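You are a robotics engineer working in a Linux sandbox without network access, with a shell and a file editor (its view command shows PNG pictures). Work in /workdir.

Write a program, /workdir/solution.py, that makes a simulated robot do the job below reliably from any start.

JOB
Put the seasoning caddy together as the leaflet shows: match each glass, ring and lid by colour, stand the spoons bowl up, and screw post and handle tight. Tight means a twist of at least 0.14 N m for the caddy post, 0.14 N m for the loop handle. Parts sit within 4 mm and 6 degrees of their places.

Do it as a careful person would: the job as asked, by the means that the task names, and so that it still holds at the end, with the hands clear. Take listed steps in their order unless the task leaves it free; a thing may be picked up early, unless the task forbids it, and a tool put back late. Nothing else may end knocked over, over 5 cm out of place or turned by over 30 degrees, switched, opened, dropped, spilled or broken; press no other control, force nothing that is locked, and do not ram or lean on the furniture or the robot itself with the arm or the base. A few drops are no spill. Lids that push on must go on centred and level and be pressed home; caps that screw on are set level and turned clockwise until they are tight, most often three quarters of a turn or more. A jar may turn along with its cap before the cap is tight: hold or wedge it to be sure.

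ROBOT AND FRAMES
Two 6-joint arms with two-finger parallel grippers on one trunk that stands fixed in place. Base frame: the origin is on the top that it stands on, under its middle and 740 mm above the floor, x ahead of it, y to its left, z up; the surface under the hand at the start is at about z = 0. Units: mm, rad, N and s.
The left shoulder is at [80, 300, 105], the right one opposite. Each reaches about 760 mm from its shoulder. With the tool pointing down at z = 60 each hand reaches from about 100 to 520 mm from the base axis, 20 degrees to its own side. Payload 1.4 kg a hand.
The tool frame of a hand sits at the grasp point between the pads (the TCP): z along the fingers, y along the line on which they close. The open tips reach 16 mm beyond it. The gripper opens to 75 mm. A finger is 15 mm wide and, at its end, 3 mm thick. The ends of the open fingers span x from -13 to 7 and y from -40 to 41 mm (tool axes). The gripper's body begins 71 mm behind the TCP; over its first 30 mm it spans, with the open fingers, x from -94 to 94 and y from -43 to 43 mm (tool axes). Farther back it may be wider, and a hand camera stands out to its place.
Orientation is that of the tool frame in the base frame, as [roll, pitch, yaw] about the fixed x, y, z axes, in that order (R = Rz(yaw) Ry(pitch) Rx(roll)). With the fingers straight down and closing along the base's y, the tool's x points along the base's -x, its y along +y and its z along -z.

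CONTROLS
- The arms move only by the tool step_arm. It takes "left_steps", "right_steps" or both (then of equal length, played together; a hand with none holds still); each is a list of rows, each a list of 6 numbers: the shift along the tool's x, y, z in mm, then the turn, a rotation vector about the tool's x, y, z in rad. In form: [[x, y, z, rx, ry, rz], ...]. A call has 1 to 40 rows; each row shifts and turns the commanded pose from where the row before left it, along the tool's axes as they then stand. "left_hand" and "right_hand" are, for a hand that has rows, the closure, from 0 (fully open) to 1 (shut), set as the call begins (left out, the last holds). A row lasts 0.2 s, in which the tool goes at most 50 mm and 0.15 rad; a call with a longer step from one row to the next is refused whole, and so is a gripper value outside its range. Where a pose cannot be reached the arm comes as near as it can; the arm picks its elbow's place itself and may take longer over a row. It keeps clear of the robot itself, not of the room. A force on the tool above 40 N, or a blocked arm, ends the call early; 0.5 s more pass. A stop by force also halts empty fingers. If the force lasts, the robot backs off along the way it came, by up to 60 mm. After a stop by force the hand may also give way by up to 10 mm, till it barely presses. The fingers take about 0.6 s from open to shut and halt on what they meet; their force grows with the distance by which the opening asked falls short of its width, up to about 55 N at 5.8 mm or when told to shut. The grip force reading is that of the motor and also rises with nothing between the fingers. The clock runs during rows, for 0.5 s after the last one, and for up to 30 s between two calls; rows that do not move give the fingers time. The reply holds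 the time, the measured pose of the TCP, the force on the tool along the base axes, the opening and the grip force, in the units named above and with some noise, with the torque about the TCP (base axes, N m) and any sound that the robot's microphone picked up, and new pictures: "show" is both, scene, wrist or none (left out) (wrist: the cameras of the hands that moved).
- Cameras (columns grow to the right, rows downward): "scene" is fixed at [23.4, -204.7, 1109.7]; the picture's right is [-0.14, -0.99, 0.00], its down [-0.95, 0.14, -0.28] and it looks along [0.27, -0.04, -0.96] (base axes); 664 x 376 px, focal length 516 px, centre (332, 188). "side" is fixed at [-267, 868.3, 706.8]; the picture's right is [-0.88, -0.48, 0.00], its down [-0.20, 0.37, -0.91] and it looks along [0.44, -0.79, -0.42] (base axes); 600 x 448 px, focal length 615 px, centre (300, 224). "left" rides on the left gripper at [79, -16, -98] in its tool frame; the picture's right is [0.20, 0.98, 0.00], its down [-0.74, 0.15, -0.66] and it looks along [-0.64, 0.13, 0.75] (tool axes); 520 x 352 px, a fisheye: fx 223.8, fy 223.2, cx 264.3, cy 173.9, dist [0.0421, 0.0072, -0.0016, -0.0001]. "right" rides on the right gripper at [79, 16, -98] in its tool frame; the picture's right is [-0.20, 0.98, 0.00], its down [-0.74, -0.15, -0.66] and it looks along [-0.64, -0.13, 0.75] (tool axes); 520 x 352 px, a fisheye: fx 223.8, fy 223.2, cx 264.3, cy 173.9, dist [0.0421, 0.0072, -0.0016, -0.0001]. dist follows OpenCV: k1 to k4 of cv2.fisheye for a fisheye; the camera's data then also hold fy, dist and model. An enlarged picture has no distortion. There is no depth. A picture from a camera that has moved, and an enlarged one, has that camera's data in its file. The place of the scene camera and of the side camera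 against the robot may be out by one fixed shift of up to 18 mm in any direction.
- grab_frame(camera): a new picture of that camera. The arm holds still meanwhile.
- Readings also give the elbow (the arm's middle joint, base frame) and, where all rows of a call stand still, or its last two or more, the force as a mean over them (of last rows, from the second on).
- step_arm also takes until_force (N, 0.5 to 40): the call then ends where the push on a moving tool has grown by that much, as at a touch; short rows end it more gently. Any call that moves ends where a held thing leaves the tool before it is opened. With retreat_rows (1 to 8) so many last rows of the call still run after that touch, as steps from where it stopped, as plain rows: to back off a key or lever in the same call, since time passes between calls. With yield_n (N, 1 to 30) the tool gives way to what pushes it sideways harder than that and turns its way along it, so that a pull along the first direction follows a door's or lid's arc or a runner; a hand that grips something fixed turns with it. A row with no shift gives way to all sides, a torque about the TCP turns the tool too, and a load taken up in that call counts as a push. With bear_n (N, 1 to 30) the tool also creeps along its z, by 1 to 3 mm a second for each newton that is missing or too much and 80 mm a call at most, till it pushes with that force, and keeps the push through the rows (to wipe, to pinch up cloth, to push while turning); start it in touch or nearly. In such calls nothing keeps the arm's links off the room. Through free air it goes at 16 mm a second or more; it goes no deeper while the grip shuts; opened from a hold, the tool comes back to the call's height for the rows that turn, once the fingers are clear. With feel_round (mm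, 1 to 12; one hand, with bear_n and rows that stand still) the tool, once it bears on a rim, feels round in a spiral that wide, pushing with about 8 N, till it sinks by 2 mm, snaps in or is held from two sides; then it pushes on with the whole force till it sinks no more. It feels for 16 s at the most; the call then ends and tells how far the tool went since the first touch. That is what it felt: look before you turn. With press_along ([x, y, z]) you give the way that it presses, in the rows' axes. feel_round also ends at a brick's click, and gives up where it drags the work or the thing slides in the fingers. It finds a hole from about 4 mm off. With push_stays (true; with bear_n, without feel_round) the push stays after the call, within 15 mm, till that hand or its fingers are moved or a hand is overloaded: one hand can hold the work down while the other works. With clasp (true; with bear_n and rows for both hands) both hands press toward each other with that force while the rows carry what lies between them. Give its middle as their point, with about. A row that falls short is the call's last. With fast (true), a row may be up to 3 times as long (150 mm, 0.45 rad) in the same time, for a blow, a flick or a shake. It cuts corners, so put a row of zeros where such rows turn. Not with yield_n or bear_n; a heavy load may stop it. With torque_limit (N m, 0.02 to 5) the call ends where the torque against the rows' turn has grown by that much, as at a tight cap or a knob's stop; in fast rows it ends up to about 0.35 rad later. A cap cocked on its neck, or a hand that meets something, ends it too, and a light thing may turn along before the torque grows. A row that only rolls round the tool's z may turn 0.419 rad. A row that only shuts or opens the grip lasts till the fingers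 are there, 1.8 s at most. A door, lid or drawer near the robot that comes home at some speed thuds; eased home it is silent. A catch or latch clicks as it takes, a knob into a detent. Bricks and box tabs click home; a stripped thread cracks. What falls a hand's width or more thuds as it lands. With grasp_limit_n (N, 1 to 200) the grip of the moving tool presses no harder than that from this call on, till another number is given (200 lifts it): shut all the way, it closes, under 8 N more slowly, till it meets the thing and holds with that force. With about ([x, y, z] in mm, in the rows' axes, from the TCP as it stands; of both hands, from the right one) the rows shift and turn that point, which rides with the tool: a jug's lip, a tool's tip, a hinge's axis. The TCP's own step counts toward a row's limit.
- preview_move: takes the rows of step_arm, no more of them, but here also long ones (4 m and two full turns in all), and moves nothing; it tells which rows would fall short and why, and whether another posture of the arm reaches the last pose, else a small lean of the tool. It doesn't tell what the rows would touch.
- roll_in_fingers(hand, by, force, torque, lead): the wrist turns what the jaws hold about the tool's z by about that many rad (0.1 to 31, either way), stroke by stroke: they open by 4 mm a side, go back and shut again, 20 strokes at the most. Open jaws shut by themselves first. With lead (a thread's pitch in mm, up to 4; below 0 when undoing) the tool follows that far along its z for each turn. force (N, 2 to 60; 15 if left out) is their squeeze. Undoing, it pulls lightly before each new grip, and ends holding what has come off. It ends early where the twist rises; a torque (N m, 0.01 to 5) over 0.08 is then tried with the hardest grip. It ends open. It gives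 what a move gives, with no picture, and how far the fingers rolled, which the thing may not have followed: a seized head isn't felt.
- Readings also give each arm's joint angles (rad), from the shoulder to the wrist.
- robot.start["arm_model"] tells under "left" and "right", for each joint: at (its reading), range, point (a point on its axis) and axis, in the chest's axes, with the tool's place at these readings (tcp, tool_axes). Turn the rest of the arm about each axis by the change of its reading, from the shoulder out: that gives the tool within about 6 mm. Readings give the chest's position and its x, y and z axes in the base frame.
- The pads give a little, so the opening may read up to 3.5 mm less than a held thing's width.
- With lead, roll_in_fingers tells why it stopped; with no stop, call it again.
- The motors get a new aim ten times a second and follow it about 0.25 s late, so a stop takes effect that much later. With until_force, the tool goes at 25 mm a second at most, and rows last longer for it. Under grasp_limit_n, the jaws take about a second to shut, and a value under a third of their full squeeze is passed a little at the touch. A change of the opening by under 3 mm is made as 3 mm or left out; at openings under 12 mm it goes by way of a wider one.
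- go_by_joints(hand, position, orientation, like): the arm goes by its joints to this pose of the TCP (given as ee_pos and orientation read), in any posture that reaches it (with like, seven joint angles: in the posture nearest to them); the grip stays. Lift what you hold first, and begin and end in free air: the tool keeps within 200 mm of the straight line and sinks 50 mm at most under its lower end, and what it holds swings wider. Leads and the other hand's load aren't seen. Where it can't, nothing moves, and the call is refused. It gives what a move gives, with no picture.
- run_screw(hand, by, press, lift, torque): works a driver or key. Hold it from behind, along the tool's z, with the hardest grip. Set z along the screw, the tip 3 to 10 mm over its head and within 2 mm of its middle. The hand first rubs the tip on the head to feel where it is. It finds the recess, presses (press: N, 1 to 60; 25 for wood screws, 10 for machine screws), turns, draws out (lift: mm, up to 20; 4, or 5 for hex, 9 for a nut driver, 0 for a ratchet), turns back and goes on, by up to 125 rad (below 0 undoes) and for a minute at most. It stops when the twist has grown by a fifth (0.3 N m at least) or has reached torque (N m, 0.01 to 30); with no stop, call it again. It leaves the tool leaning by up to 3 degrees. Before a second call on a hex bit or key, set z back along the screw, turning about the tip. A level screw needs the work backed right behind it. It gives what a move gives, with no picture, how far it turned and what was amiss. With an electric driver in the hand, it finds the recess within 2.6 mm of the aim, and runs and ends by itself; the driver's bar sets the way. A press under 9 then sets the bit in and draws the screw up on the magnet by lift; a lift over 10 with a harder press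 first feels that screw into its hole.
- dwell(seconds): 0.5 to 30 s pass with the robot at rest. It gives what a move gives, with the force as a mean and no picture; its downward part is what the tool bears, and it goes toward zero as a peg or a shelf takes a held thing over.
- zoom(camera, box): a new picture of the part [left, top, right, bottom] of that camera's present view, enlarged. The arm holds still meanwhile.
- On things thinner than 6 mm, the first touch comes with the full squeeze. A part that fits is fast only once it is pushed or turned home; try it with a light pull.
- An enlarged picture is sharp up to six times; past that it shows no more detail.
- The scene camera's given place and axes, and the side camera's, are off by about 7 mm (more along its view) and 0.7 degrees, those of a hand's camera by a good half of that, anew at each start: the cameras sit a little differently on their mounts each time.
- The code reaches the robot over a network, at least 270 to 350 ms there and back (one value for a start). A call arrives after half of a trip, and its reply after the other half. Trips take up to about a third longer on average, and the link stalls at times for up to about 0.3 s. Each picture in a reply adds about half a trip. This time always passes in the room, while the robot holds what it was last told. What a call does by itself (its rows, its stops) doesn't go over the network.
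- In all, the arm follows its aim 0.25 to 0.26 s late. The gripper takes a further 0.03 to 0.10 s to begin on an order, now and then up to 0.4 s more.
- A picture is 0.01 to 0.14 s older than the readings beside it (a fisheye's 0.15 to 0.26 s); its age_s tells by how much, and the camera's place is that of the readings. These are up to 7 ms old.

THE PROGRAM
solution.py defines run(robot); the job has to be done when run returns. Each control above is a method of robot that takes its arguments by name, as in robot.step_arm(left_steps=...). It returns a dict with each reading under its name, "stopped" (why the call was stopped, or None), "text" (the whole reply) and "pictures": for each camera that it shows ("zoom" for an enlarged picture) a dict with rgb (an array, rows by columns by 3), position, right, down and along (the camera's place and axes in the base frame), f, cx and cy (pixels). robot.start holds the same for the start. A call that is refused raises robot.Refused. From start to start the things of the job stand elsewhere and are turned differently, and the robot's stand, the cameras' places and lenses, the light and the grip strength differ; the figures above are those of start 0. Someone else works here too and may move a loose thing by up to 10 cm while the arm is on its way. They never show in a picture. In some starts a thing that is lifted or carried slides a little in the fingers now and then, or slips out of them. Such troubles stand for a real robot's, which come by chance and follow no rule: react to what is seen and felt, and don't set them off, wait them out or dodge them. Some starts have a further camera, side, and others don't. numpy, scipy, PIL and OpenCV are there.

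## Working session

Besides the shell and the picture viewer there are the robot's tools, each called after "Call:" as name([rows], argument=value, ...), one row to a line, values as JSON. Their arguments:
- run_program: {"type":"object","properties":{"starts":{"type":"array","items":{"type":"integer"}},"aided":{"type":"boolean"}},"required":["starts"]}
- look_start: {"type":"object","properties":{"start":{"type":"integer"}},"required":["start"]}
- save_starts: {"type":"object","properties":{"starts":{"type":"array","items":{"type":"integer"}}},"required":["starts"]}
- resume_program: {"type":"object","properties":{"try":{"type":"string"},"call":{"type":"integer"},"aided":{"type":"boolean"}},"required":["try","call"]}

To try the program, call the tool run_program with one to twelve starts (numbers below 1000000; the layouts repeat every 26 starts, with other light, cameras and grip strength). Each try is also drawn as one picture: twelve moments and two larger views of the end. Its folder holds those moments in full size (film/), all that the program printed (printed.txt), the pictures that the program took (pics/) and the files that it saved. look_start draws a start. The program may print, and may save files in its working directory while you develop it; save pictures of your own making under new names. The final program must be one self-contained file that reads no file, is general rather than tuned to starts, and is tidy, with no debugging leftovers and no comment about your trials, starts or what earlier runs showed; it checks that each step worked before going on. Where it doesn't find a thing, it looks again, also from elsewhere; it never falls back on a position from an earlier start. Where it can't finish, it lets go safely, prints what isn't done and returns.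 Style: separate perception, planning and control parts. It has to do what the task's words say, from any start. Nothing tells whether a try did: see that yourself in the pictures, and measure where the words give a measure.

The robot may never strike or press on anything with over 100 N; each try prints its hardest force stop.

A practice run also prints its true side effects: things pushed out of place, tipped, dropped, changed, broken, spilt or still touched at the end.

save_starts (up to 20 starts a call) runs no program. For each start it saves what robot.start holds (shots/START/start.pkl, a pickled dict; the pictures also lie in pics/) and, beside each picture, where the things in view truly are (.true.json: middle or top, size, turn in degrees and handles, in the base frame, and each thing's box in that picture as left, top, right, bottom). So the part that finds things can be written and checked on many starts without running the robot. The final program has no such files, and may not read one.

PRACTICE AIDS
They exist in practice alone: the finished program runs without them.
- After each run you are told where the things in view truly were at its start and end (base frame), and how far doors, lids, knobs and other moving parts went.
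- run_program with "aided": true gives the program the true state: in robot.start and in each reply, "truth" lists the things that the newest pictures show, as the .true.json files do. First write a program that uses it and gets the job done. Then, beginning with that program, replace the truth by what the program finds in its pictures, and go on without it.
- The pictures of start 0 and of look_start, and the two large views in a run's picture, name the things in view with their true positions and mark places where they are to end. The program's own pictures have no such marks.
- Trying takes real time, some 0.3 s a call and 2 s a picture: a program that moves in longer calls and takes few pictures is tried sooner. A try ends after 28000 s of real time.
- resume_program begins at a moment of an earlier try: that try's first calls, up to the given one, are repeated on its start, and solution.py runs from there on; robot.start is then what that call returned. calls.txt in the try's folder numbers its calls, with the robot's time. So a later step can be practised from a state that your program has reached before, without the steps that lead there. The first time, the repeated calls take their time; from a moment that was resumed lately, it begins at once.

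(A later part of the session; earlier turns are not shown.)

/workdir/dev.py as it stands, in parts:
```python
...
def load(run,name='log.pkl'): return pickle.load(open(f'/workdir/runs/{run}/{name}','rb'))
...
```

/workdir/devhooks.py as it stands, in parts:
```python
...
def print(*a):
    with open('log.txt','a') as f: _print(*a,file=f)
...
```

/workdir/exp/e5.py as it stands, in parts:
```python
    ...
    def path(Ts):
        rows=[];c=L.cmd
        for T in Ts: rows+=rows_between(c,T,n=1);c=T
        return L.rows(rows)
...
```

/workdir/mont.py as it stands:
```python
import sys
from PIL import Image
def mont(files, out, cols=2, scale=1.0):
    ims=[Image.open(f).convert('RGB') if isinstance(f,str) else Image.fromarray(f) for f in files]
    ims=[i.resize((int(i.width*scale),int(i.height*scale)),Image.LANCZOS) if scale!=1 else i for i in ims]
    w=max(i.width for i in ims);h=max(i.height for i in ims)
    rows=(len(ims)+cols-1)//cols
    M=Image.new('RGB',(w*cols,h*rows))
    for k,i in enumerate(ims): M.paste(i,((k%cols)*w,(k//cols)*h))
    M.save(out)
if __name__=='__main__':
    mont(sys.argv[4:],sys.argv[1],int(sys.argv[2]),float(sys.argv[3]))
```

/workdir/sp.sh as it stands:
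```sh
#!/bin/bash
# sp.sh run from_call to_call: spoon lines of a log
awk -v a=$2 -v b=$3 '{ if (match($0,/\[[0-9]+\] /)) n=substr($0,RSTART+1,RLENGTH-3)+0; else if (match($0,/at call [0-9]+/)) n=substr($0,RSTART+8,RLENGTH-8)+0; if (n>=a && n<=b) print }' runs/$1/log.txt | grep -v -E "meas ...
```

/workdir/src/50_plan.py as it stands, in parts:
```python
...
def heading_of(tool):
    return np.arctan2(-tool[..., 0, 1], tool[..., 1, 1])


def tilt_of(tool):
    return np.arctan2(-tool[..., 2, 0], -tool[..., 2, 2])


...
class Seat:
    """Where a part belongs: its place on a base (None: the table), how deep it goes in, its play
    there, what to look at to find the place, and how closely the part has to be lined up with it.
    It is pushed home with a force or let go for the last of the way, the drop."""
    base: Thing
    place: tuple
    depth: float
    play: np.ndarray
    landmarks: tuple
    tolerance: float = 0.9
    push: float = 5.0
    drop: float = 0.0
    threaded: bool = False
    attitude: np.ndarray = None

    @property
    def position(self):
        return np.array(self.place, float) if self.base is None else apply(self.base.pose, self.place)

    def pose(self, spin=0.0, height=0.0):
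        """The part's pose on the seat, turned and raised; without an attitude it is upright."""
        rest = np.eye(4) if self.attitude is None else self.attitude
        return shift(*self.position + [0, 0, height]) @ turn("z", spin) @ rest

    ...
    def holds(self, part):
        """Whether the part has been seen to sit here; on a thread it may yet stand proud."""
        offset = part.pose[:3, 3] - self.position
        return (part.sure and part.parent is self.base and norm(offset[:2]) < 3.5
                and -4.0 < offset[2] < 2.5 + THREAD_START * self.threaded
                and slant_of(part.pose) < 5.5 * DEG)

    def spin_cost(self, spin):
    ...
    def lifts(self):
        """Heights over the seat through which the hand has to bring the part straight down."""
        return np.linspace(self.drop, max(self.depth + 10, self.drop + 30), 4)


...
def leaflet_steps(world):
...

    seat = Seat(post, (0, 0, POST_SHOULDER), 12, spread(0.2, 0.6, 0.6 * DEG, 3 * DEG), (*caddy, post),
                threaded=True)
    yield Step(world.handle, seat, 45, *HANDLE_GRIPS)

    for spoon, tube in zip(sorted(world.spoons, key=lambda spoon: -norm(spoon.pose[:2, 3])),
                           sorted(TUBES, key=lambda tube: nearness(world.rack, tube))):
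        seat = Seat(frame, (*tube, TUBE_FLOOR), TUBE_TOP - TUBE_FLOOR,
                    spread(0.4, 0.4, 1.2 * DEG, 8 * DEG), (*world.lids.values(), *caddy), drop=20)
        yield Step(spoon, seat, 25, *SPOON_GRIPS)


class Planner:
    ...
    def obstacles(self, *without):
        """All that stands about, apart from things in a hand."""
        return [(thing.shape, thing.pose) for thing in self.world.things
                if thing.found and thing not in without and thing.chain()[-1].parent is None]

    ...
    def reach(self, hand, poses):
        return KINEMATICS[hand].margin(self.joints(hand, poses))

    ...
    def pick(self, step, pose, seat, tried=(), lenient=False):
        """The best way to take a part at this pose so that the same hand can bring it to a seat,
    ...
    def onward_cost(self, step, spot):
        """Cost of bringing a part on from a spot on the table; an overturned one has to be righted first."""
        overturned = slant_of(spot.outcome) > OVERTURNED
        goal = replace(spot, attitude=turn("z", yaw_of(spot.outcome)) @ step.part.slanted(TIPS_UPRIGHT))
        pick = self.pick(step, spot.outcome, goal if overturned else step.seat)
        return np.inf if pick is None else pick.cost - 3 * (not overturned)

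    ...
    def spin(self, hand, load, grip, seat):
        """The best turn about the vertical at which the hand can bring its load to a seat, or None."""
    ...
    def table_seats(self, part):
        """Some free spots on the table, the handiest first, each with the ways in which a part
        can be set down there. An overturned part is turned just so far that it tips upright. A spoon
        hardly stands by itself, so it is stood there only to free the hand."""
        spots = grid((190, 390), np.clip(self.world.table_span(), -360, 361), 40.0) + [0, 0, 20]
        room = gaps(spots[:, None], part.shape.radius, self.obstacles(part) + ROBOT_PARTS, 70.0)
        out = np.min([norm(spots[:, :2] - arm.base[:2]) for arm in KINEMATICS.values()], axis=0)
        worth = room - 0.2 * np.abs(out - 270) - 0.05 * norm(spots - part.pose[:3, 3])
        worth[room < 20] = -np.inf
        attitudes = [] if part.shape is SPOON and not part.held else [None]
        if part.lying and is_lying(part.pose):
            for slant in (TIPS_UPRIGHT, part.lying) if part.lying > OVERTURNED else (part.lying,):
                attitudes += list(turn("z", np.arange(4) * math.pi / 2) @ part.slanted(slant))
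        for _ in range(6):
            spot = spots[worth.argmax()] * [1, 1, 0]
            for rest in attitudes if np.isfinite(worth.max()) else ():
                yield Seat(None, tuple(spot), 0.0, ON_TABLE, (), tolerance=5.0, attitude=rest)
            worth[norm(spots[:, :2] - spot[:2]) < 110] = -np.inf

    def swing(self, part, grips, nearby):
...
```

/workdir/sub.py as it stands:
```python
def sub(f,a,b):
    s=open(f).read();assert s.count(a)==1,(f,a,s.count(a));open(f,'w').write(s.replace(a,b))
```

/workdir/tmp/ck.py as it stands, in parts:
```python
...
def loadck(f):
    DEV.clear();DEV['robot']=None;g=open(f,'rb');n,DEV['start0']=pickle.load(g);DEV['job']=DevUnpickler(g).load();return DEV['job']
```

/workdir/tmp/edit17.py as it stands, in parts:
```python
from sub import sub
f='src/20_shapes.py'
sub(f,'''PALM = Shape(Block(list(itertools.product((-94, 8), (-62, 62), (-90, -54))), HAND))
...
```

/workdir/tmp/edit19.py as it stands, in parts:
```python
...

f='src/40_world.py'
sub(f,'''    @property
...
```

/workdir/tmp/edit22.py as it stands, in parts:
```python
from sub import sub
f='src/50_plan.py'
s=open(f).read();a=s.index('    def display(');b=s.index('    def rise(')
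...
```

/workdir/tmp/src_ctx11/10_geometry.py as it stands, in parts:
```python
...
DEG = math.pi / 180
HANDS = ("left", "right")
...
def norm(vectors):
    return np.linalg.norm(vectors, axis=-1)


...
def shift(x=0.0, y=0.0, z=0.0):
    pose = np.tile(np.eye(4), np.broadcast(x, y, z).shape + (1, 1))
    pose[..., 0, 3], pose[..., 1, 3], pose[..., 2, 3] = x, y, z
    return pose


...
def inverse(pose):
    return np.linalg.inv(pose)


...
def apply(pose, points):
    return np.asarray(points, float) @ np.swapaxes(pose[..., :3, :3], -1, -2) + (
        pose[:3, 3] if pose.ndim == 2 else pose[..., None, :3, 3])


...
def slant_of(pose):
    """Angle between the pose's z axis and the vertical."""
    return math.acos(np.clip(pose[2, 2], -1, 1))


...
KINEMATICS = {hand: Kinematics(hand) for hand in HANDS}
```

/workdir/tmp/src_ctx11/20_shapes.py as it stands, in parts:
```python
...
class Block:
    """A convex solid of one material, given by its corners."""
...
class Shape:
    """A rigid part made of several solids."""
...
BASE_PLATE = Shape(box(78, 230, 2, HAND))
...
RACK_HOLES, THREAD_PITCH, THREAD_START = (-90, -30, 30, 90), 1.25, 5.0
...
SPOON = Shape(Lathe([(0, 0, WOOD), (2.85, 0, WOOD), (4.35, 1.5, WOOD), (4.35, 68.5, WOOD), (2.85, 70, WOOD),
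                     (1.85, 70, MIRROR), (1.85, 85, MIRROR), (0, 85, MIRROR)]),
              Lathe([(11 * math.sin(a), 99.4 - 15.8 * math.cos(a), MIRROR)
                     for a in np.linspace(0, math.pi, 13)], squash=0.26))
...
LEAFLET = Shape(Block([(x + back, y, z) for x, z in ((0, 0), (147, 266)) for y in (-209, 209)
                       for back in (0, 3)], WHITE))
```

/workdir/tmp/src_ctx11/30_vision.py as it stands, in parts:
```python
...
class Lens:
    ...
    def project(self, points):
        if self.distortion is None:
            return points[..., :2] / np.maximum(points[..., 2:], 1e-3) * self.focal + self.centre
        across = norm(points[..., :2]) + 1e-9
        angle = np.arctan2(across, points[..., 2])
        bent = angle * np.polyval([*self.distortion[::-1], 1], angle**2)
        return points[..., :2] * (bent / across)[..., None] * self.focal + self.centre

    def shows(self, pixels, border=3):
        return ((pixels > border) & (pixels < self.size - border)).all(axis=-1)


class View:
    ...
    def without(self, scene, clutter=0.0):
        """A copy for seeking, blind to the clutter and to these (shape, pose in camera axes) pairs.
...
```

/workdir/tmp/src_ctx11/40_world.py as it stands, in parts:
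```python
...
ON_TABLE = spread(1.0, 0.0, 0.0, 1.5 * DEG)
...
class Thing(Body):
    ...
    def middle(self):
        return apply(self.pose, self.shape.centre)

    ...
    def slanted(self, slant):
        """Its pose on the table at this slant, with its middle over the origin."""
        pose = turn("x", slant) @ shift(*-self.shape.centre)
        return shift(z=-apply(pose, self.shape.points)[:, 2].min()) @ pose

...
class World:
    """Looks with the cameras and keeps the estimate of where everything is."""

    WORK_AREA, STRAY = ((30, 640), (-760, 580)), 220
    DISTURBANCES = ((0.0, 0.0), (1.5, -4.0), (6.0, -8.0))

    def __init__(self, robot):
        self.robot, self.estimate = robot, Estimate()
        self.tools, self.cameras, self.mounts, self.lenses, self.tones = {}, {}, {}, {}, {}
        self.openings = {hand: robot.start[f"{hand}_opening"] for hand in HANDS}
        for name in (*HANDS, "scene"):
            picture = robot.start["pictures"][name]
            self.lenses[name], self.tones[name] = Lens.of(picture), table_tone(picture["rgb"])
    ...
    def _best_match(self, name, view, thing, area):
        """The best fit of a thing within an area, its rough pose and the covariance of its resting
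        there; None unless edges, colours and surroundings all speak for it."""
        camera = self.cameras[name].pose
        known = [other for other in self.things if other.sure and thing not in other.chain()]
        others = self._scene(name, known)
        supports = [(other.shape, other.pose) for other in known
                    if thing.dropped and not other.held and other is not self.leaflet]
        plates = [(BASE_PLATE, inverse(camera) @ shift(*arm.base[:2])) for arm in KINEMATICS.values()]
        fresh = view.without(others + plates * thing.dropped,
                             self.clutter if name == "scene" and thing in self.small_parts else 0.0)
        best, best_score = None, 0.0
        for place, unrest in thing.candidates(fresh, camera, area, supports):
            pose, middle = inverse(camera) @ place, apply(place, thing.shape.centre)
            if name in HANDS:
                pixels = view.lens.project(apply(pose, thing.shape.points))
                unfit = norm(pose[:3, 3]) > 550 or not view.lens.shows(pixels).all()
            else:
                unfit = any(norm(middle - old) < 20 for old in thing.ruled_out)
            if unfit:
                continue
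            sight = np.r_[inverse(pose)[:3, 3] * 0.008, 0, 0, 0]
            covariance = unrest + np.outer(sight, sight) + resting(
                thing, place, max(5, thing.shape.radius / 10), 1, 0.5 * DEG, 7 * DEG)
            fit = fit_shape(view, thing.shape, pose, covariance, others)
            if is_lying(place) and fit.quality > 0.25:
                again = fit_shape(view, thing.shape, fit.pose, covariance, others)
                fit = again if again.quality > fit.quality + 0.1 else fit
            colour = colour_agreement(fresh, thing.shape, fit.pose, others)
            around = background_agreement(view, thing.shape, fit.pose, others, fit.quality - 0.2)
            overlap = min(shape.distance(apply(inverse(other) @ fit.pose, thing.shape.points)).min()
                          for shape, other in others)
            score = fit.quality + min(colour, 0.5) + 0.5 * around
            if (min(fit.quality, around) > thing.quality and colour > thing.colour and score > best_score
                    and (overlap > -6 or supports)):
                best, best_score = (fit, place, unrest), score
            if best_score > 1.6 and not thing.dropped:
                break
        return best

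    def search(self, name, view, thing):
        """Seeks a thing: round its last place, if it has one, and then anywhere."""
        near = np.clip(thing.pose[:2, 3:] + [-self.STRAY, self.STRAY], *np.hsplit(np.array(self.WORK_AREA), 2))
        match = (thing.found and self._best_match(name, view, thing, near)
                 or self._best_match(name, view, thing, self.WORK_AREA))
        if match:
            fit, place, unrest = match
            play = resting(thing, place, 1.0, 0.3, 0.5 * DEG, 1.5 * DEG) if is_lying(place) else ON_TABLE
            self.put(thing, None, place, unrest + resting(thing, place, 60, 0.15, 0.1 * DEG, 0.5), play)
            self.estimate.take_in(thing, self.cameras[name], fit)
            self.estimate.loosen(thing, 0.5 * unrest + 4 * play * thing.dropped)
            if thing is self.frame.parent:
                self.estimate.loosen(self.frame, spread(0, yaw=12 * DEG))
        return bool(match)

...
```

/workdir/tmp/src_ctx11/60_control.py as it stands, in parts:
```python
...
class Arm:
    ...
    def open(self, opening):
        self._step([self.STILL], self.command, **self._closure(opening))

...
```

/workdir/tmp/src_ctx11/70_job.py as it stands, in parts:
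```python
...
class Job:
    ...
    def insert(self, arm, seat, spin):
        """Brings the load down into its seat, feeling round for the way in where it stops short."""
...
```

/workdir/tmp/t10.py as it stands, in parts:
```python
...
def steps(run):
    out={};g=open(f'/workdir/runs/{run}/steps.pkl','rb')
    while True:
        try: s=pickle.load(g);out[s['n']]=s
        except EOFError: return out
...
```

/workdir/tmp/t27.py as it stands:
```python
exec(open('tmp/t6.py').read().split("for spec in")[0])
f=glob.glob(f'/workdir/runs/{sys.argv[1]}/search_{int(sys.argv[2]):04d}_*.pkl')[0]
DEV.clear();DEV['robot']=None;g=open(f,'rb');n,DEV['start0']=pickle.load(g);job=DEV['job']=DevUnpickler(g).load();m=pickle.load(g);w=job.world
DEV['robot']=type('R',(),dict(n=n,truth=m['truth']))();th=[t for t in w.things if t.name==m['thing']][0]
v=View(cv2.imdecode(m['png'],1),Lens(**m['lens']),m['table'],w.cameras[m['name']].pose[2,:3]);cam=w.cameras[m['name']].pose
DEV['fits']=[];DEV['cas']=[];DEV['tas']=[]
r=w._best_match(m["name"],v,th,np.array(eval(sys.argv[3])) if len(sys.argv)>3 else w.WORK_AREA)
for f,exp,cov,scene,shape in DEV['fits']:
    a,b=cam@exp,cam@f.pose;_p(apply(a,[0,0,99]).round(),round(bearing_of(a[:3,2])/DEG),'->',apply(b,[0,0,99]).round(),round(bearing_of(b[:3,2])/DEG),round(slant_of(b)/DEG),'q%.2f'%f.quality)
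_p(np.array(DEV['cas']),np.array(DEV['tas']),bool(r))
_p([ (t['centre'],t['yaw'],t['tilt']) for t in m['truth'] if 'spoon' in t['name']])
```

```bash
cd /workdir && W=140 ./sp.sh 032_start52 356 540 | grep -v "glass\|scene post\|hid q" | cut -c1-140 | head -90
```

```text
 [356] right spoon 4: q 0.76 0.73 d [1.5 0.8 0.] [0.5 0.2 0.7] m1 slant 0.6 T[438 -662 63] y-110 t0 err[-5.2 0.9 -0.3]
 [358] right spoon 4: q 0.80 d [0.2 0.2 -0.1] [0.5 -0.1 0.1] m1 slant 0.7 T[438 -662 63] y-110 t0 err[-4.3 0.8 -0.4]
 [362] right spoon 4: q 0.82 d [-0.1 1.3 -1.] [-0.3 -1. 0.4] m3 slant 0.7 T[436 -661 147] y-110 t1 err[-2.5 -0.1 -1.4]
DISPLAY [-0. -0. 110.]
 [364] TEXT heard: thud
DROPPED spoon 4 at [388.37 -214.8 182.75] 63 72
== checkpoint dropped spoon 4 at call 365, clock 814.2, real 1479
Trouble: dropped on purpose.
 [376] search scene spoon 4: q … d [-95.8 9. -60.2] [-69.2 -12.1 -5.8] m35 slant 36.3 T[376 -220 39] y102 t51 err[-81.2 -29.9 -26.9]
 [381] search scene spoon 4: q … d [18.3 -1.2 1.2] [-5.9 14.2 -5.9] m2 slant 15.3 T[376 -220 39] y102 t51 err[-8.3 -13.2 40.]
 [384] search right spoon 4: NO q … d [6.2 2.1 5.2] [-24.7 18.9 -22.9] m18 slant 15.3 T[376 -220 39] y102 t51 err[-8.3 -13.2 40.]
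 [384] right spoon 4: q 0.19 0.93 d [30.7 -18.5 -14.6] [1.6 26.2 3.4] m15 slant 40.5 T[376 -220 39] y102 t51 err[-5.6 -14.9 1.3]
pick spoon 3 right [0 0 65] 8.7 250 35 8.3
 [387] right spoon 3: q 0.85 d [0.3 -1. 0.1] [0.2 2.2 -4.3] m1 slant 2.2 T[382 -641 63] y-110 t0 err[-4.9 1.4 -0.3]
 [390] right spoon 3: q 0.85 d [0.3 0.1 -0.1] [0. 0.1 1.4] m1 slant 2.2 T[382 -641 63] y-110 t0 err[-4.7 1.3 -0.3]
 [394] right spoon 3: q 0.82 d [1.5 3.3 -0.2] [-0.4 -2.9 0.4] m5 slant 1.3 T[382 -642 149] y-111 t2 err[-3.5 0.6 -0.5]
DISPLAY [-0. -0. 110.]
 [397] right spoon 3: q 0.74 d [-0.2 0. 0.2] [-0.1 0. -0.] m0 slant 0.7 T[366 -200 187] y47 t1 err[-1.5 5.4 -1.4]
 [407] right spoon 3: q 0.73 0.77 d [-1.8 -0.5 0.4] [-1. -1. 4.1] m1 slant 1.2 T[368 -195 78] y49 t0 err[-3.5 0.7 -1.1]
== checkpoint 12 spoon 4 at call 407, clock 908.8, real 1663
pick spoon 2 right [0 0 65] 8.7 249 25 8.3
 [410] right spoon 2: q 0.58 0.64 d [0.7 -0.4 0.2] [-0.7 1.6 -7.3] m1 slant 1.7 T[325 -620 63] y-110 t0 err[-5.6 1.6 -0.1]
 [412] right spoon 2: q 0.78 d [0.4 0.3 0.7] [-0.1 -0.6 2.6] m3 slant 1.4 T[325 -620 63] y-110 t0 err[-5.5 1.5 0.1]
DISPLAY [5.44 39.63 110.]
 [419] right spoon 2: q 0.74 d [-1.1 -0.4 -1.6] [-0.5 -0.3 0.1] m5 slant 0.6 T[313 -84 189] y34 t2 err[0.1 1.5 -2.5]
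 [429] right spoon 2: q 0.63 0.74 d [4.3 1.7 0.7] [-1.5 4.1 -14.6] m6 slant 4.4 T[313 -123 78] y35 t0 err[-3. 1.2 0.1]
Trouble: no hand can take the spoon 2 where it seems to be.
 [437] scene spoon 4: q 0.95 d [3.2 1.8 2.] [11.8 2. 1.1] m20 slant 43.3 T[377 -217 38] y130 t51 err[-1.2 -7. -1.7]
 [437] search scene spoon 2: NO q … d [20.5 3.1 1.9] [0.2 -0. -4.3] m12 slant 4.4 T[313 -123 78] y35 t0 err[-2.9 1. 0.1]
 [440] TEXT heard: thud
 [441] search left spoon 2: NO q … d [-7. -25.3 -1.6] [0.1 -0. 0.2] m19 slant 4.4 T[314 -123 78] y35 t0 err[-3.9 1. 0.1]
 [441] left spoon 2: q 0.75 0.74 d [-1.9 1.4 2.6] [0.8 -4.6 21.7] m26 slant 1.1 T[314 -123 78] y35 t0 err[-0.1 3. -0.1]
 [443] left spoon 2: NO q 0.51 0.51 d [3.3 3.7 3.3] [0.2 -0.4 3.6] m10 slant 1.1 T[314 -123 78] y35 t0 err[-0.1 3. -0.1]
 [444] search left spoon 2: q … d [-0.7 1.4 -1.3] [1.1 0.9 -0.7] m0 slant 53.6 T[314 -123 78] y35 t0 err[42.1 2.3 -48.3]
 [446] left spoon 2: NO q 0.24 0.19 d [14.6 7.7 30.2] [-6.2 1.2 6.3] m22 slant 53.6 T[314 -123 78] y35 t0 err[42.1 2.3 -48.3]
 [447] search left spoon 2: NO q … d [20.9 8.5 23.5] [4.4 -0.8 4.2] m5 slant 53.6 T[314 -123 78] y35 t0 err[42.1 2.3 -48.3]
 [447] left spoon 2: NO q 0.24 0.23 d [13.5 5.5 29.3] [-8. -0.4 -0.2] m22 slant 53.6 T[314 -123 78] y35 t0 err[42.1 2.3 -48.3]
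 [448] search left spoon 2: NO q … d [6. 2.3 3.8] [3.1 1.3 6.1] m0 slant 53.6 T[314 -123 78] y35 t0 err[42.1 2.3 -48.3]
 [450] left spoon 2: NO q 0.28 0.27 d [-22.6 -13.5 15.] [-0.4 -4.8 10.5] m14 slant 53.6 T[314 -123 78] y35 t0 err[42.1 2.3 -48.3]
 [451] search left spoon 2: NO q … d [-12. 2.5 8.3] [-1.5 1.1 -9.5] m5 slant 53.6 T[314 -123 78] y35 t0 err[42.1 2.3 -48.3]
 [451] left spoon 2: NO q 0.23 0.28 d [-4.2 -34. 1.1] [-8.6 -28.6 2.3] m13 slant 53.6 T[314 -123 78] y35 t0 err[42.1 2.3 -48.3]
 [452] search left spoon 2: NO q … d [-6.6 6.1 23.1] [21.7 6.7 2.3] m8 slant 53.6 T[314 -123 78] y35 t0 err[42.1 2.3 -48.3]
pick spoon 1 right [0 0 65] 8.7 249 25 7.9
 [457] right spoon 1: q 0.77 0.75 d [0. 1.2 0.1] [0.3 0.9 -1.2] m1 slant 1.2 T[269 -598 63] y-110 t0 err[-6.2 0.9 0.3]
 [459] right spoon 1: q 0.82 d [0.2 -0.5 0.3] [-0.4 -0.3 -1.6] m3 slant 1.1 T[269 -598 63] y-110 t0 err[-6.4 0.7 0.5]
DISPLAY [-0. 0. 110.]
 [466] TEXT heard: thud
DROPPED spoon 1 at [277.75 -409.68 202.96] 36 103
== checkpoint dropped spoon 1 at call 467, clock 1102.8, real 2054
Trouble: dropped on purpose.
 [477] scene spoon 2: NO q 0.30 0.46 d [-3.2 -7.8 -9.5] [-11.2 2.5 3.9] m2 slant 53.6 T[314 -123 78] y35 t0 err[42.1 2.1 -48.2]
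 [477] scene spoon 4: q 1.00 d [1.1 -0.6 0.8] [3. -0.1 0.2] m4 slant 44.0 T[378 -218 38] y129 t51 err[-1.3 -5. -2.3]
 [477] search scene spoon 1: q … d [-22.5 6.6 2.2] [0. 0. -0.] m14 slant 90.1 T[196 -422 4] y-105 t90 err[-5.5 1.4 -0.2]
 [477] search scene spoon 2: NO q … d [-0.2 -0.3 0.5] [0. -0.4 -1.5] m0 slant 53.6 T[314 -123 78] y35 t0 err[42.1 2.3 -48.1]
 [480] search right spoon 1: q … d [0. -0. -0.] [0.1 0.1 -0.] m0 slant 90.2 T[196 -422 4] y-105 t90 err[-5.9 -0.6 -0.4]
 [482] right spoon 1: q 0.85 d [0.3 0.6 -0.2] [0.5 -0.8 -1.7] m2 slant 90.7 T[196 -422 4] y-105 t90 err[-5.5 0.5 -0.8]
pick spoon 1 right [0 0 52] 8.7 345 5 5.2
 [485] right spoon 1: q 0.85 d [-0.4 0.5 0.6] [0.2 0.2 -0.8] m1 slant 90.8 T[196 -422 4] y-105 t90 err[-5.8 0.6 -0.7]
 [487] right spoon 1: q 0.79 d [-1.2 1.4 0.7] [-0.5 0.2 -0.7] m4 slant 90.5 T[196 -422 4] y-105 t90 err[-5.9 1.4 0.]
WIGGLE 2.5
 [506] right spoon 1: q 0.84 d [-2.8 -0.5 2.7] [1. -0.3 0.6] m6 slant 90.4 T[231 76 4] y0 t90 err[-4.2 2.1 7.9]
pick spoon 1 left [0 0 52] 8.7 -90 -25 18.2
 [513] left spoon 1: q 0.84 d [6.6 9.2 5.9] [1.3 -1. 0.9] m14 slant 90.8 T[231 76 4] y0 t90 err[0.4 3. 9.1]
 [516] left spoon 1: NO q 0.00 0.00 d [-2.4 1.1 -0.8] [0.5 -3.6 0.] m13 slant 90.8 T[181 145 4] y4 t90 err[50.4 -66. 9.1]
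Trouble: the spoon 1 is not seen where it should be.
 [527] scene spoon 4: q 1.00 d [0.6 -0.4 0.4] [2. -0.4 0.1] m2 slant 44.5 T[378 -218 38] y129 t51 err[-1.2 -5.5 -1.5]
 [527] search scene spoon 1: q … d [-4.7 0.9 -1.7] [-0.3 2.9 0.1] m0 slant 89.8 T[181 145 4] y4 t90 err[0. -1. -0.3]
 [527] search scene spoon 2: NO q … d [-24.2 7.6 19.4] [-2. 7.4 0.7] m26 slant 53.3 T[314 -123 78] y35 t0 err[41.8 -1.6 -47.7]
 [530] search right spoon 1: q … d [-1.2 -2. 4.] [0.4 0. 0.7] m5 slant 89.8 T[181 145 4] y4 t90 err[3. 6. 0.3]
 [532] right spoon 1: q 0.64 0.66 d [-3.2 1. 5.1] [2.8 -1.3 1.7] m2 slant 92.0 T[181 145 4] y4 t90 err[-0.2 6. 1.4]
pick spoon 1 right [0 0 52] 8.7 92 15 4.6
 [535] right spoon 1: q 0.80 d [0.7 -2.8 3.5] [0.2 1.4 0.7] m11 slant 91.5 T[181 145 4] y4 t90 err[1.6 3.5 2.2]
 [538] right spoon 1: q 0.80 d [0.1 -1.9 1.6] [0.1 0.3 0.8] m5 slant 91.3 T[181 145 4] y4 t90 err[2.3 1.9 2.5]
```

```bash
cd /workdir && cat tmp/ck.py; W=150 ./sp.sh 032_start52 78 112 | cut -c1-150 | head -24; cat > tmp/t28.py <<'EOF'
exec(open('/workdir/tmp/ck.py').read())
job = loadck('runs/032_start52/ck_0111.pkl')
w, p = job.world, job.planner
for h, a in job.arms.items():
    print(h, a.load and a.load.name, a.pose[:3,3].round(), np.degrees([heading_of(a.pose), tilt_of(a.pose)]).round())
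    if a.load:
        print(a.load.local.round(2), np.degrees(slant_of(a.load.pose)), a.grip)
        for seat in [job.steps[1].seat] + list(p.table_seats(a.load))[:10]:
            poses = seat.pose(p.SPINS) @ inverse(a.load.local)
            costs = p.costs(h, poses, a.grip.release_opening, seat.lifts(), p.obstacles(), lenient=True)
            print(np.round(seat.position), np.degrees(slant_of(seat.pose())).round(), np.isfinite(costs).sum(), 'tilt', np.degrees(tilt_of(poses[0])).round(), 'reach ok', (p.reach(h, poses) > 0).sum(), p.spin(h, a.load, a.grip, seat))
EOF
python3 tmp/t28.py
```

```text
import os;os.environ['OMP_NUM_THREADS']=os.environ['OPENBLAS_NUM_THREADS']='1'
exec(open('dev.py').read())
_p=print
exec(open('devhooks.py').read());print=_p
def loadck(f):
    DEV.clear();DEV['robot']=None;g=open(f,'rb');n,DEV['start0']=pickle.load(g);DEV['job']=DevUnpickler(g).load();return DEV['job']
 [80] scene red glass: q 0.87 d [-0.9 0.1 1.9] [-0.7 -0.3 -0.] m1 slant 0.0 T[455 -298 38] y-88 t0 err[0.5 1.1 0.]
 [80] scene white glass: q 0.88 d [-1.6 1. 5.2] [-0.6 -0.3 -0.] m2 slant 0.0 T[331 -341 38] y-76 t0 err[0.4 1.4 0.]
 [80] scene green glass: q 0.80 d [-0.6 0.6 2.8] [-0.3 -0.5 -0.] m1 slant 0.0 T[228 -355 38] y-103 t0 err[1.8 2. 0.]
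 [80] scene yellow glass: q 0.67 d [0. -0.2 0.1] [-0.2 -0.9 0.] m1 slant 0.0 T[144 -87 38] y-96 t0 err[4.4 1.2 0.]
 [80] search scene post: q … d [2.5 -21.2 -6.1] [2.5 -4.1 0.] m17 slant 91.6 T[406 168 17] y63 t116 err[4.3 0.5 -3.1]
 [83] search left post: q … d [-1.9 1.5 3.2] [5.4 -3.7 0.] m0 slant 103.7 T[406 168 17] y63 t116 err[7.7 11.1 -5.6]
pick post left [0 0 12] 22 57 30 22.8
 [86] left post: q 0.19 0.66 d [8.3 5.7 2.8] [1.3 18.8 0.3] m7 slant 104.8 T[406 168 17] y63 t116 err[7.9 15.8 -3.2]
 [88] left post: q 0.35 0.57 d [-0.3 1.5 -1.7] [-0.1 8.4 0.2] m2 slant 103.9 T[406 168 17] y63 t116 err[2.5 21.7 -3.3]
 [93] left post: q 0.40 0.61 d [-0.6 -1.4 -4.8] [15.4 0.5 0.5] m7 slant 118.7 T[407 169 55] y57 t116 err[0.8 18.8 -16.3]
      6 Trouble: there is no place for the post.
FAILED the post could not be fitted
      3 Trouble: there is no place for the post.
== checkpoint 2 red glass at call 111, clock 263.2, real 393
pick red glass right [0 0 58] 54 1 20 3.3
left post [426. 158.  92.] [85. 29.]
[[-0.   -0.86 -0.51 11.47]
 [ 1.   -0.01  0.01  0.35]
 [-0.01 -0.51  0.86  7.77]
 [ 0.    0.    0.    1.  ]] 120.7923718070865 Grip(point=(0, 0, 12), width=22, along=array([0., 0., 1.]), penalty=4.0, square=True, lift=0.0, barred=(0.0, 0.0))
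[ 306. -184.   68.] 0.0 0 tilt 149.0 reach ok 0 None
[270. 120.   0.] 0.0 0 tilt 149.0 reach ok 0 None
[270. 120.   0.] 90.0 0 tilt 59.0 reach ok 29 None
[270. 120.   0.] 90.0 0 tilt 59.0 reach ok 29 None
[270. 120.   0.] 90.0 0 tilt 59.0 reach ok 29 None
[270. 120.   0.] 90.0 0 tilt 59.0 reach ok 29 None
[270. 240.   0.] 0.0 0 tilt 149.0 reach ok 0 None
[270. 240.   0.] 90.0 0 tilt 59.0 reach ok 25 None
[270. 240.   0.] 90.0 0 tilt 59.0 reach ok 25 None
[270. 240.   0.] 90.0 0 tilt 59.0 reach ok 25 None
[270. 240.   0.] 90.0 0 tilt 59.0 reach ok 25 None
right None [  56. -601.  232.] [-91.  25.]
```

```bash
cd /workdir && cat tmp/t6.py | head -30; python3 mont.py tmp/m.png 2 1.0 runs/032_start60/v0059.jpg start0/pics/000_side.png start0/pics/000_scene.png shots/8/pics/000_scene.png; grep -h -i -A8 leaflet shots/8/pics/000_scene.true.json | tr -d ' \n' | head -c 600
```

```text
"""replay saved searches: t6.py run:n,n ... ; draws tmp/v*.jpg"""
exec(open('tmp/ck.py').read())
import re
def print(*a): _p('   ',re.sub(r' d \[.*m\d+','',re.sub(' +',' ',' '.join(str(x) for x in a))))
for spec in sys.argv[1:]:
    run,ns=spec.split(':')
    for n in ns.split(','):
      for f in glob.glob(f'/workdir/runs/{run}/search_{int(n):04d}_*.pkl'):
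        DEV.clear();DEV['robot']=None;g=open(f,'rb');n,DEV['start0']=pickle.load(g);job=DEV['job']=DevUnpickler(g).load();m=pickle.load(g);w=job.world
        DEV['robot']=type('R',(),dict(n=n,truth=m['truth']))();th=[t for t in w.things if t.name==m['thing']][0]
        for t in w.things: t.__dict__.setdefault('dropped',t is th)
        for t in w.things: t.__dict__.setdefault('colour',.45 if 'lid' in t.name else .2);t.__dict__.setdefault('home',None)
        if th.home is None:
            if th in w.spoons: th.home=w.rack,shift(RACK_HOLES[w.spoons.index(th)],0,RACK_FLOOR)@turn('z',math.pi/2)
            if th is w.post: th.home=w.stand,shift(-math.copysign(STAND_PLACE,w.stand.pose[0,0]),0,STAND_TOP)
        w.small_parts=[w.post,w.handle,*w.spoons]
        for t in w.glasses.values(): t.lying=88*DEG
        for t in w.lids.values(): t.lying=138*DEG
        v=View(cv2.imdecode(m['png'],1),Lens(**m['lens']),m['table'],w.cameras[m['name']].pose[2,:3])
        os.chdir('/workdir/tmp');w.search(m['name'],v,th);os.chdir('/workdir')
```

View /workdir/tmp/m.png

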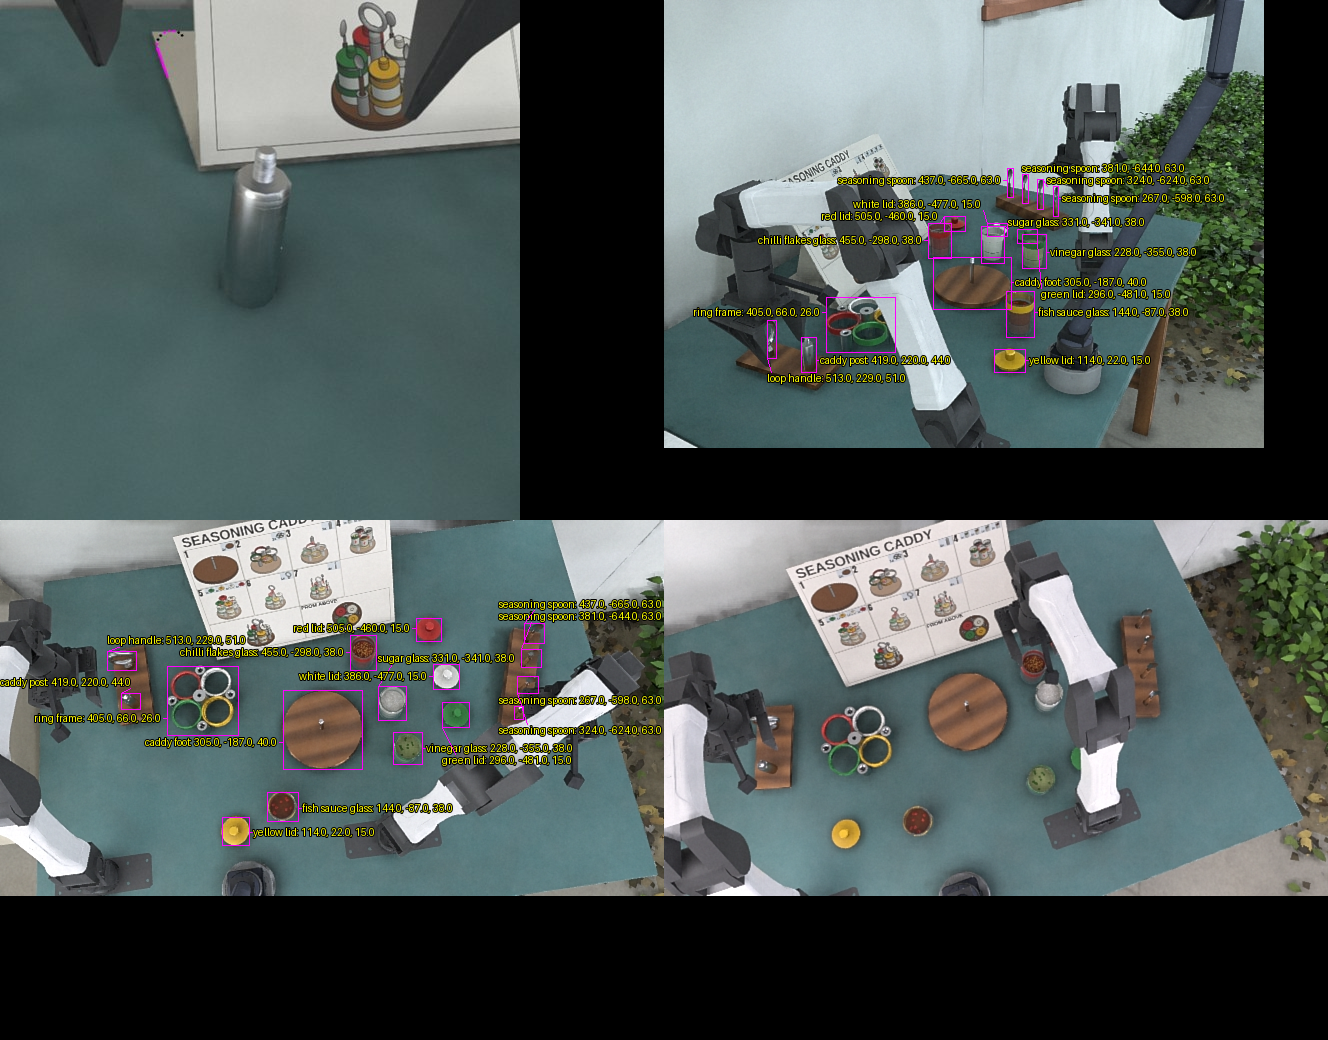

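```bash
cd /workdir && cat > tmp/edit23.py <<'EOF'
from sub import sub
sub('src/20_shapes.py', '''                       for back in (0, 3)], WHITE))
''', '''                       for back in (0, 3)], WHITE))
LEAFLET_BASE = Shape(Block(list(itertools.product((0, 200), (-212, 212), (0, 3))), WHITE))
''')
f='src/40_world.py'
sub(f, '''        plates = [(BASE_PLATE, inverse(camera) @ shift(*arm.base[:2])) for arm in KINEMATICS.values()]
        fresh = view.without(others + plates * thing.dropped,
''', '''        plates = [(BASE_PLATE, shift(*arm.base[:2])) for arm in KINEMATICS.values()]
        plates += [(LEAFLET_BASE, self.leaflet.pose)] * self.leaflet.found
        fresh = view.without(others + [(shape, inverse(camera) @ pose) for shape, pose in plates if thing.dropped],
''')
sub(f, '''            pose, middle = inverse(camera) @ place, apply(place, thing.shape.centre)
            if name in HANDS:
                pixels = view.lens.project(apply(pose, thing.shape.points))
                unfit = norm(pose[:3, 3]) > 550 or not view.lens.shows(pixels).all()
            else:
                unfit = any(norm(middle - old) < 20 for old in thing.ruled_out)
            if unfit:
                continue
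''', '''            pose, middle = inverse(camera) @ place, apply(place, thing.shape.centre)
            ruled_out = any(norm(middle - old) < 20 for old in thing.ruled_out)
            in_view = norm(pose[:3, 3]) < 550 and view.lens.shows(
                view.lens.project(apply(pose, thing.shape.points))).all()
            if not (in_view if name in HANDS else not ruled_out):
                continue
''')
sub(f, '''            score = fit.quality + min(colour, 0.5) + 0.5 * around
''', '''            score = fit.quality + min(colour, 0.5) + 0.5 * around - 0.5 * ruled_out
''')
sub(f, '''        """Seeks a thing: round its last place, if it has one, and then anywhere."""
        near = np.clip(thing.pose[:2, 3:] + [-self.STRAY, self.STRAY], *np.hsplit(np.array(self.WORK_AREA), 2))
        match = (thing.found and self._best_match(name, view, thing, near)
                 or self._best_match(name, view, thing, self.WORK_AREA))
''', '''        """Seeks a thing: close to its last place if it was seen there, round that place if it has one,
        and then anywhere."""
        areas = [np.clip(thing.middle[:2, None] + [-stray, stray], *np.hsplit(np.array(self.WORK_AREA), 2))
                 for stray in [60] * thing.sure + [220] * thing.found + [np.inf]]
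        match = next(filter(None, (self._best_match(name, view, thing, area) for area in areas)), None)
''')
sub(f, "    WORK_AREA, STRAY = ((30, 640), (-760, 580)), 220\n", "    WORK_AREA = ((30, 640), (-760, 580))\n")
f='src/50_plan.py'
sub(f, '''    It is pushed home with a force or let go for the last of the way, the drop."""
''', '''    It is pushed home with a force or let go for the last of the way, the drop. leeway widens the
    check that it is in, where it could not come to rest nearby."""
''')
sub(f, '''    drop: float = 0.0
    threaded''', '''    drop: float = 0.0
    leeway: float = 1.0
    threaded''')
sub(f, '''        offset = part.pose[:3, 3] - self.position
        return (part.sure and part.parent is self.base and norm(offset[:2]) < 3.5
                and -4.0 < offset[2] < 2.5 + THREAD_START * self.threaded
                and slant_of(part.pose) < 5.5 * DEG)
''', '''        offset = (part.pose[:3, 3] - self.position) / self.leeway
        return (part.sure and part.parent is self.base and norm(offset[:2]) < 3.5
                and -4.0 < offset[2] < 2.5 + THREAD_START * self.threaded
                and slant_of(part.pose) < 5.5 * DEG * self.leeway)
''')
sub(f, '''(*world.lids.values(), *caddy), drop=20)
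''', '''(*world.lids.values(), *caddy),
                    drop=20, leeway=2.2)
''')
sub(f, '''        pick = self.pick(step, spot.outcome, goal if overturned else step.seat)
''', '''        pick = self.pick(step, spot.outcome, goal if overturned else step.seat, step.tried)
''')
sub(f, '''        hardly stands by itself, so it is stood there only to free the hand."""
''', '''        hardly stands by itself, so it is stood there only to free the hand; for that, too, a part
        may in the end be set down at a slant."""
''')
sub(f, '''        attitudes = [] if part.shape is SPOON and not part.held else [None]
''', '''        attitudes, slanting, chosen = [] if part.shape is SPOON and not part.held else [None], [], []
''')
sub(f, '''        for _ in range(6):
            spot = spots[worth.argmax()] * [1, 1, 0]
            for rest in attitudes if np.isfinite(worth.max()) else ():
                yield Seat(None, tuple(spot), 0.0, ON_TABLE, (), tolerance=5.0, attitude=rest)
            worth[norm(spots[:, :2] - spot[:2]) < 110] = -np.inf
''', '''            slanting = [part.slanted(part.lying + off * DEG) for off in (15, -15, 30, -30, 45, -45) if part.held]
        while len(chosen) < 6 and np.isfinite(worth.max()):
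            chosen.append((*spots[worth.argmax(), :2], 0.0))
            worth[norm(spots[:, :2] - chosen[-1][:2]) < 110] = -np.inf
        for rests in (attitudes, *([rest] for rest in slanting)):
            for spot, rest in itertools.product(chosen, rests):
                yield Seat(None, spot, 0.0, ON_TABLE, (), tolerance=5.0, attitude=rest)
''')
EOF
python3 -c "import sys;sys.path.insert(0,'/workdir');exec(open('tmp/edit23.py').read())"; grep -n "STRAY" -r src devhooks.py dev.py exp/drop.py exp/full.py tmp/t27.py tmp/mock.py | head; grep -n -A14 "^def colour_candidates" src/30_vision.py
cat > tmp/t28.py <<'EOF'
exec(open('/workdir/tmp/ck.py').read())
job = loadck('runs/032_start52/ck_0111.pkl')
w, p = job.world, job.planner
a = job.arms['left']
import time;t=time.time()
for k, seat in enumerate(p.table_seats(a.load)):
    s = p.spin('left', a.load, a.grip, seat)
    if s is not None:
        print(k, np.round(seat.position), np.degrees(slant_of(seat.pose())).round(), s, time.time()-t); break
EOF
python3 tmp/t28.py; python3 tmp/t6.py 032_start60:59,70 032_start52:83,384,441,444,530,610 | cut -c1-150
```

```text
377:def colour_candidates(view, camera, shape, rests, area, supports):
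378-    """Poses at which the colours suit a part that rests in one of these ways on the table or on
379-    the supports, the likeliest first. The area is given by its ranges in x and y."""
380-    places = grid(*area, float(np.clip(shape.radius / 8, 4, 16)))
381-    places[:, 2] = ground_heights(supports, places)
382-    places = places[view.lens.shows(view.lens.project(apply(inverse(camera), places)))]
383-    score = colour_scores(view, camera, shape, rests, places).max(axis=0) if len(places) else np.zeros(1)
384-    given = []
385-    while score.max() > 0.04:
386-        nearby = places[score.argmax()] + grid((-12, 13), (-12, 13), 2.0)
387-        fine = colour_scores(view, camera, shape, rests, nearby)
388-        rest, index = np.unravel_index(fine.argmax(), fine.shape)
389-        score[norm(places - places[score.argmax()]) < max(25.0, 0.5 * shape.radius)] = 0
390-        if all(norm(nearby[index] - other) > 12 for other in given):
391-            given.append(nearby[index])
25 [270. 120.   0.] 105.0 0.08726646259971647 0.22399306297302246
     [59] search left post: ok q 0.26 0.77 0.24 0.39 0.37 0.36 0.37 0.49 0.55 0.44 0.37 0.32 0.34 0.32 0.33 0.39 0.49 0.32 0.33 c [0.32 0.31 0.34 0.51
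     [70] search left post: ok q 0.41 0.81 0.16 0.33 0.32 0.47 0.57 0.46 0.47 0.35 0.40 0.38 0.41 0.30 0.31 0.27 0.43 0.30 0.38 c [0.33 0.35 0.05 0.54
     [83] search left post: ok q 0.10 0.55 0.44 0.18 0.24 0.43 0.48 0.33 0.48 0.48 0.46 0.50 0.51 0.35 0.33 0.44 0.53 0.33 0.44 0.37 0.38 c [0. 0.64 0
     [384] search right spoon 4: ok q 0.17 0.31 0.36 0.09 0.43 0.86 0.13 0.79 0.83 0.00 c [0.11 0.09 0.04 0.09 0.56 0. 0.5 0.09] a [ 0.79 0.71 0.94 0.
     [441] search left spoon 2: NO q 0.41 0.48 0.24 0.00 0.00 0.10 0.21 0.05 0.10 0.00 0.00 0.35 0.24 0.46 0.05 0.14 0.00 0.00 0.07 0.15 0.00 0.00 c [
     [444] search left spoon 2: ok q 0.56 0.60 0.34 0.58 0.29 0.00 0.29 0.27 0.50 0.54 c [0.24 0.21 0.37 0.33 0.47 0.76] a [0.57 0.47 0.49 0.22 0.7 0.
     [530] search right spoon 1: ok q 0.09 0.79 0.82 0.36 0.39 0.05 0.11 0.18 0.23 c [0.13 0.8 0.47 0.1 0.13 0.52 0.45] a [0.68 0.95 0.87 0.88 0.65 0.
     [610] search right spoon 4: ok q 0.58 0.76 0.67 0.00 0.00 0.00 0.00 0.58 0.78 0.00 c [0.18 0.59 0.34 0. 0.07 0. 0.09 0.38 0. ] a [ 0.6 0.85 0.9 -
```

```bash
cd /workdir && python3 tmp/t6.py 032_start60:59,70 032_start52:83,384,530 | sed -E 's/q [0-9. ]+c \[.*\] slant/slant/' | cut -c1-150; (time python3 tmp/mock.py "[0,3,5,8,12]" "[0]" f) 2>&1 | tail -22 | cut -c1-200
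```

```text
     [59] search left post: ok slant 0.0 T[434 106 32] y-132 t0 err[ 6.7 -6.7 0. ]
     [70] search left post: ok slant 0.0 T[434 106 32] y-132 t0 err[ 6.5 -6. -0. ]
     [83] search left post: ok slant 35.3 T[406 168 17] y63 t116 err[-1.4 20.2 10.5]
     [384] search right spoon 4: ok slant 57.2 T[ 376 -220 39] y102 t51 err[-18.9 3.8 16.6]
     [530] search right spoon 1: ok slant 89.7 T[181 145 4] y4 t90 err[3. 6.1 0.3]
Still running in the background as job /tmp/bash_jobs.1000/783dd66d74cd (pid 13244).
```

```bash
cd /workdir && W=150 ./sp.sh 032_start60 364 470 | grep -v "scene\|hid q" | cut -c1-150 | head -40; grep -n "out of reach" runs/032_start60/log.txt | cut -c1-260 | head -8
```

```text
== checkpoint dropped red lid at call 364, clock 966.4, real 1408
Trouble: dropped on purpose.
 [374] search right red lid: q … d [-0.3 -0.2 -0.4] [-0.1 -0. 0.] m0 slant 0.0 T[437 -262 15] y-82 t0 err[3.7 -7.4 -0.5]
pick red lid right [0 0 22] 19 44 20 5.8
 [388] right red glass: q 0.62 d [-0.3 -0.4 1.3] [0.1 -0.1 -0.1] m4 slant 0.1 T[401 -98 54] y-72 t0 err[4.7 -6.3 -0.2]
 [390] right red glass: q 0.65 d [-0.4 -0.3 0.8] [0.1 -0. -0.] m2 slant 0.1 T[401 -98 54] y-72 t0 err[4.7 -6.4 -0.2]
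 [392] right red glass: q 0.73 d [-0.3 -0.2 0.5] [0. -0.1 -0.] m1 slant 0.1 T[401 -98 54] y-72 t0 err[4.7 -6.4 -0.2]
 [395] right red glass: q 0.62 d [-0.2 -0.1 0.7] [0. 0.1 -0.] m2 slant 0.1 T[401 -98 54] y-72 t0 err[4.7 -6.4 -0.2]
== checkpoint 8 white lid at call 395, clock 1034.5, real 1509
pick white lid right [0 0 22] 19 -20 20 5.4
 [408] right white glass: q 0.80 d [-0.9 -1.1 1.7] [0.2 -0.3 -0.1] m12 slant 0.1 T[398 -163 54] y-39 t0 err[4.4 -6.2 -0.3]
 [411] right white glass: q 0.77 d [-0.9 -0.4 1.] [0.1 -0.3 -0.] m6 slant 0.1 T[398 -163 54] y-39 t0 err[4.3 -6.3 -0.3]
 [413] right white glass: q 0.79 d [-0.6 -0.5 0.6] [0.1 -0.3 -0.] m6 slant 0.1 T[398 -163 54] y-39 t0 err[4.2 -6.4 -0.3]
 [416] right white glass: q 0.81 d [-0.4 -0.3 0.9] [0. -0.2 -0.] m3 slant 0.1 T[398 -163 54] y-39 t0 err[4.2 -6.5 -0.3]
== checkpoint 9 green lid at call 416, clock 1078.7, real 1570
pick green lid right [0 0 22] 19 -20 -30 12.9
 [420] TEXT right hand out of reach, approached as far as the arm can: row 7 (row 7: the arm would meet the robot's body; short by 11.0 mm and 0.07 ra
 [421] TEXT right hand out of reach, approached as far as the arm can: row 1 (row 1: the arm would meet the robot's body; short by 6.0 mm and 0.035 ra
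 [424] TEXT right hand out of reach, approached as far as the arm can: row 2 (row 2: the arm would meet the robot's body; short by 4.0 mm and 0.0 rad)
 [425] TEXT right hand out of reach, approached as far as the arm can: row 1 (row 1: the arm would meet the robot's body; short by 4.0 mm and 0.017 ra
Trouble: the right arm was stopped: out of reach.
pick green lid right [0 0 22] 19 -20 -30 18.0
 [435] TEXT right hand out of reach, approached as far as the arm can: row 7 (row 7: the arm would meet the robot's body; short by 10.0 mm and 0.07 ra
 [437] TEXT right hand out of reach, approached as far as the arm can: row 1 (row 1: the arm would meet the robot's body; short by 12.0 mm and 0.07 ra
 [438] TEXT right hand out of reach, approached as far as the arm can: row 1 (row 1: the arm would meet the robot's body; short by 12.0 mm and 0.07 ra
 [441] TEXT right hand out of reach, approached as far as the arm can: row 2 (row 2: the arm would meet the robot's body; short by 5.0 mm and 0.0 rad)
 [442] TEXT right hand out of reach, approached as far as the arm can: row 1 (row 1: the arm would meet the robot's body; short by 4.0 mm and 0.017 ra
Trouble: the right arm was stopped: out of reach.
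pick green lid right [0 0 22] 19 -10 -30 22.9
 [452] TEXT right hand out of reach, approached as far as the arm can: row 6 (row 6: the arm would meet the robot's body; short by 9.0 mm and 0.017 ra
 [453] TEXT right hand out of reach, approached as far as the arm can: row 1 (row 1: the arm would meet the robot's body; short by 12.0 mm and 0.035 r
 [454] TEXT right hand out of reach, approached as far as the arm can: row 1 (row 1: the arm would meet the robot's body; short by 6.0 mm and 0.017 ra
 [455] TEXT right hand out of reach, approached as far as the arm can: row 1 (row 1: the arm would meet the robot's body; short by 6.0 mm and 0.017 ra
Trouble: the right arm was stopped: out of reach.
pick green lid right [0 0 22] 19 -30 -35 25.8
DROPPED green lid at [166.38 -341.06 75.2] 1 85
468:   [420] TEXT right hand out of reach, approached as far as the arm can: row 7 (row 7: the arm would meet the robot's body; short by 11.0 mm and 0.07 rad)
469:   [421] TEXT right hand out of reach, approached as far as the arm can: row 1 (row 1: the arm would meet the robot's body; short by 6.0 mm and 0.035 rad)
471:   [424] TEXT right hand out of reach, approached as far as the arm can: row 2 (row 2: the arm would meet the robot's body; short by 4.0 mm and 0.0 rad)
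472:   [425] TEXT right hand out of reach, approached as far as the arm can: row 1 (row 1: the arm would meet the robot's body; short by 4.0 mm and 0.017 rad)
473:Trouble: the right arm was stopped: out of reach.
482:   [435] TEXT right hand out of reach, approached as far as the arm can: row 7 (row 7: the arm would meet the robot's body; short by 10.0 mm and 0.07 rad)
483:   [437] TEXT right hand out of reach, approached as far as the arm can: row 1 (row 1: the arm would meet the robot's body; short by 12.0 mm and 0.07 rad)
484:   [438] TEXT right hand out of reach, approached as far as the arm can: row 1 (row 1: the arm would meet the robot's body; short by 12.0 mm and 0.07 rad)
```

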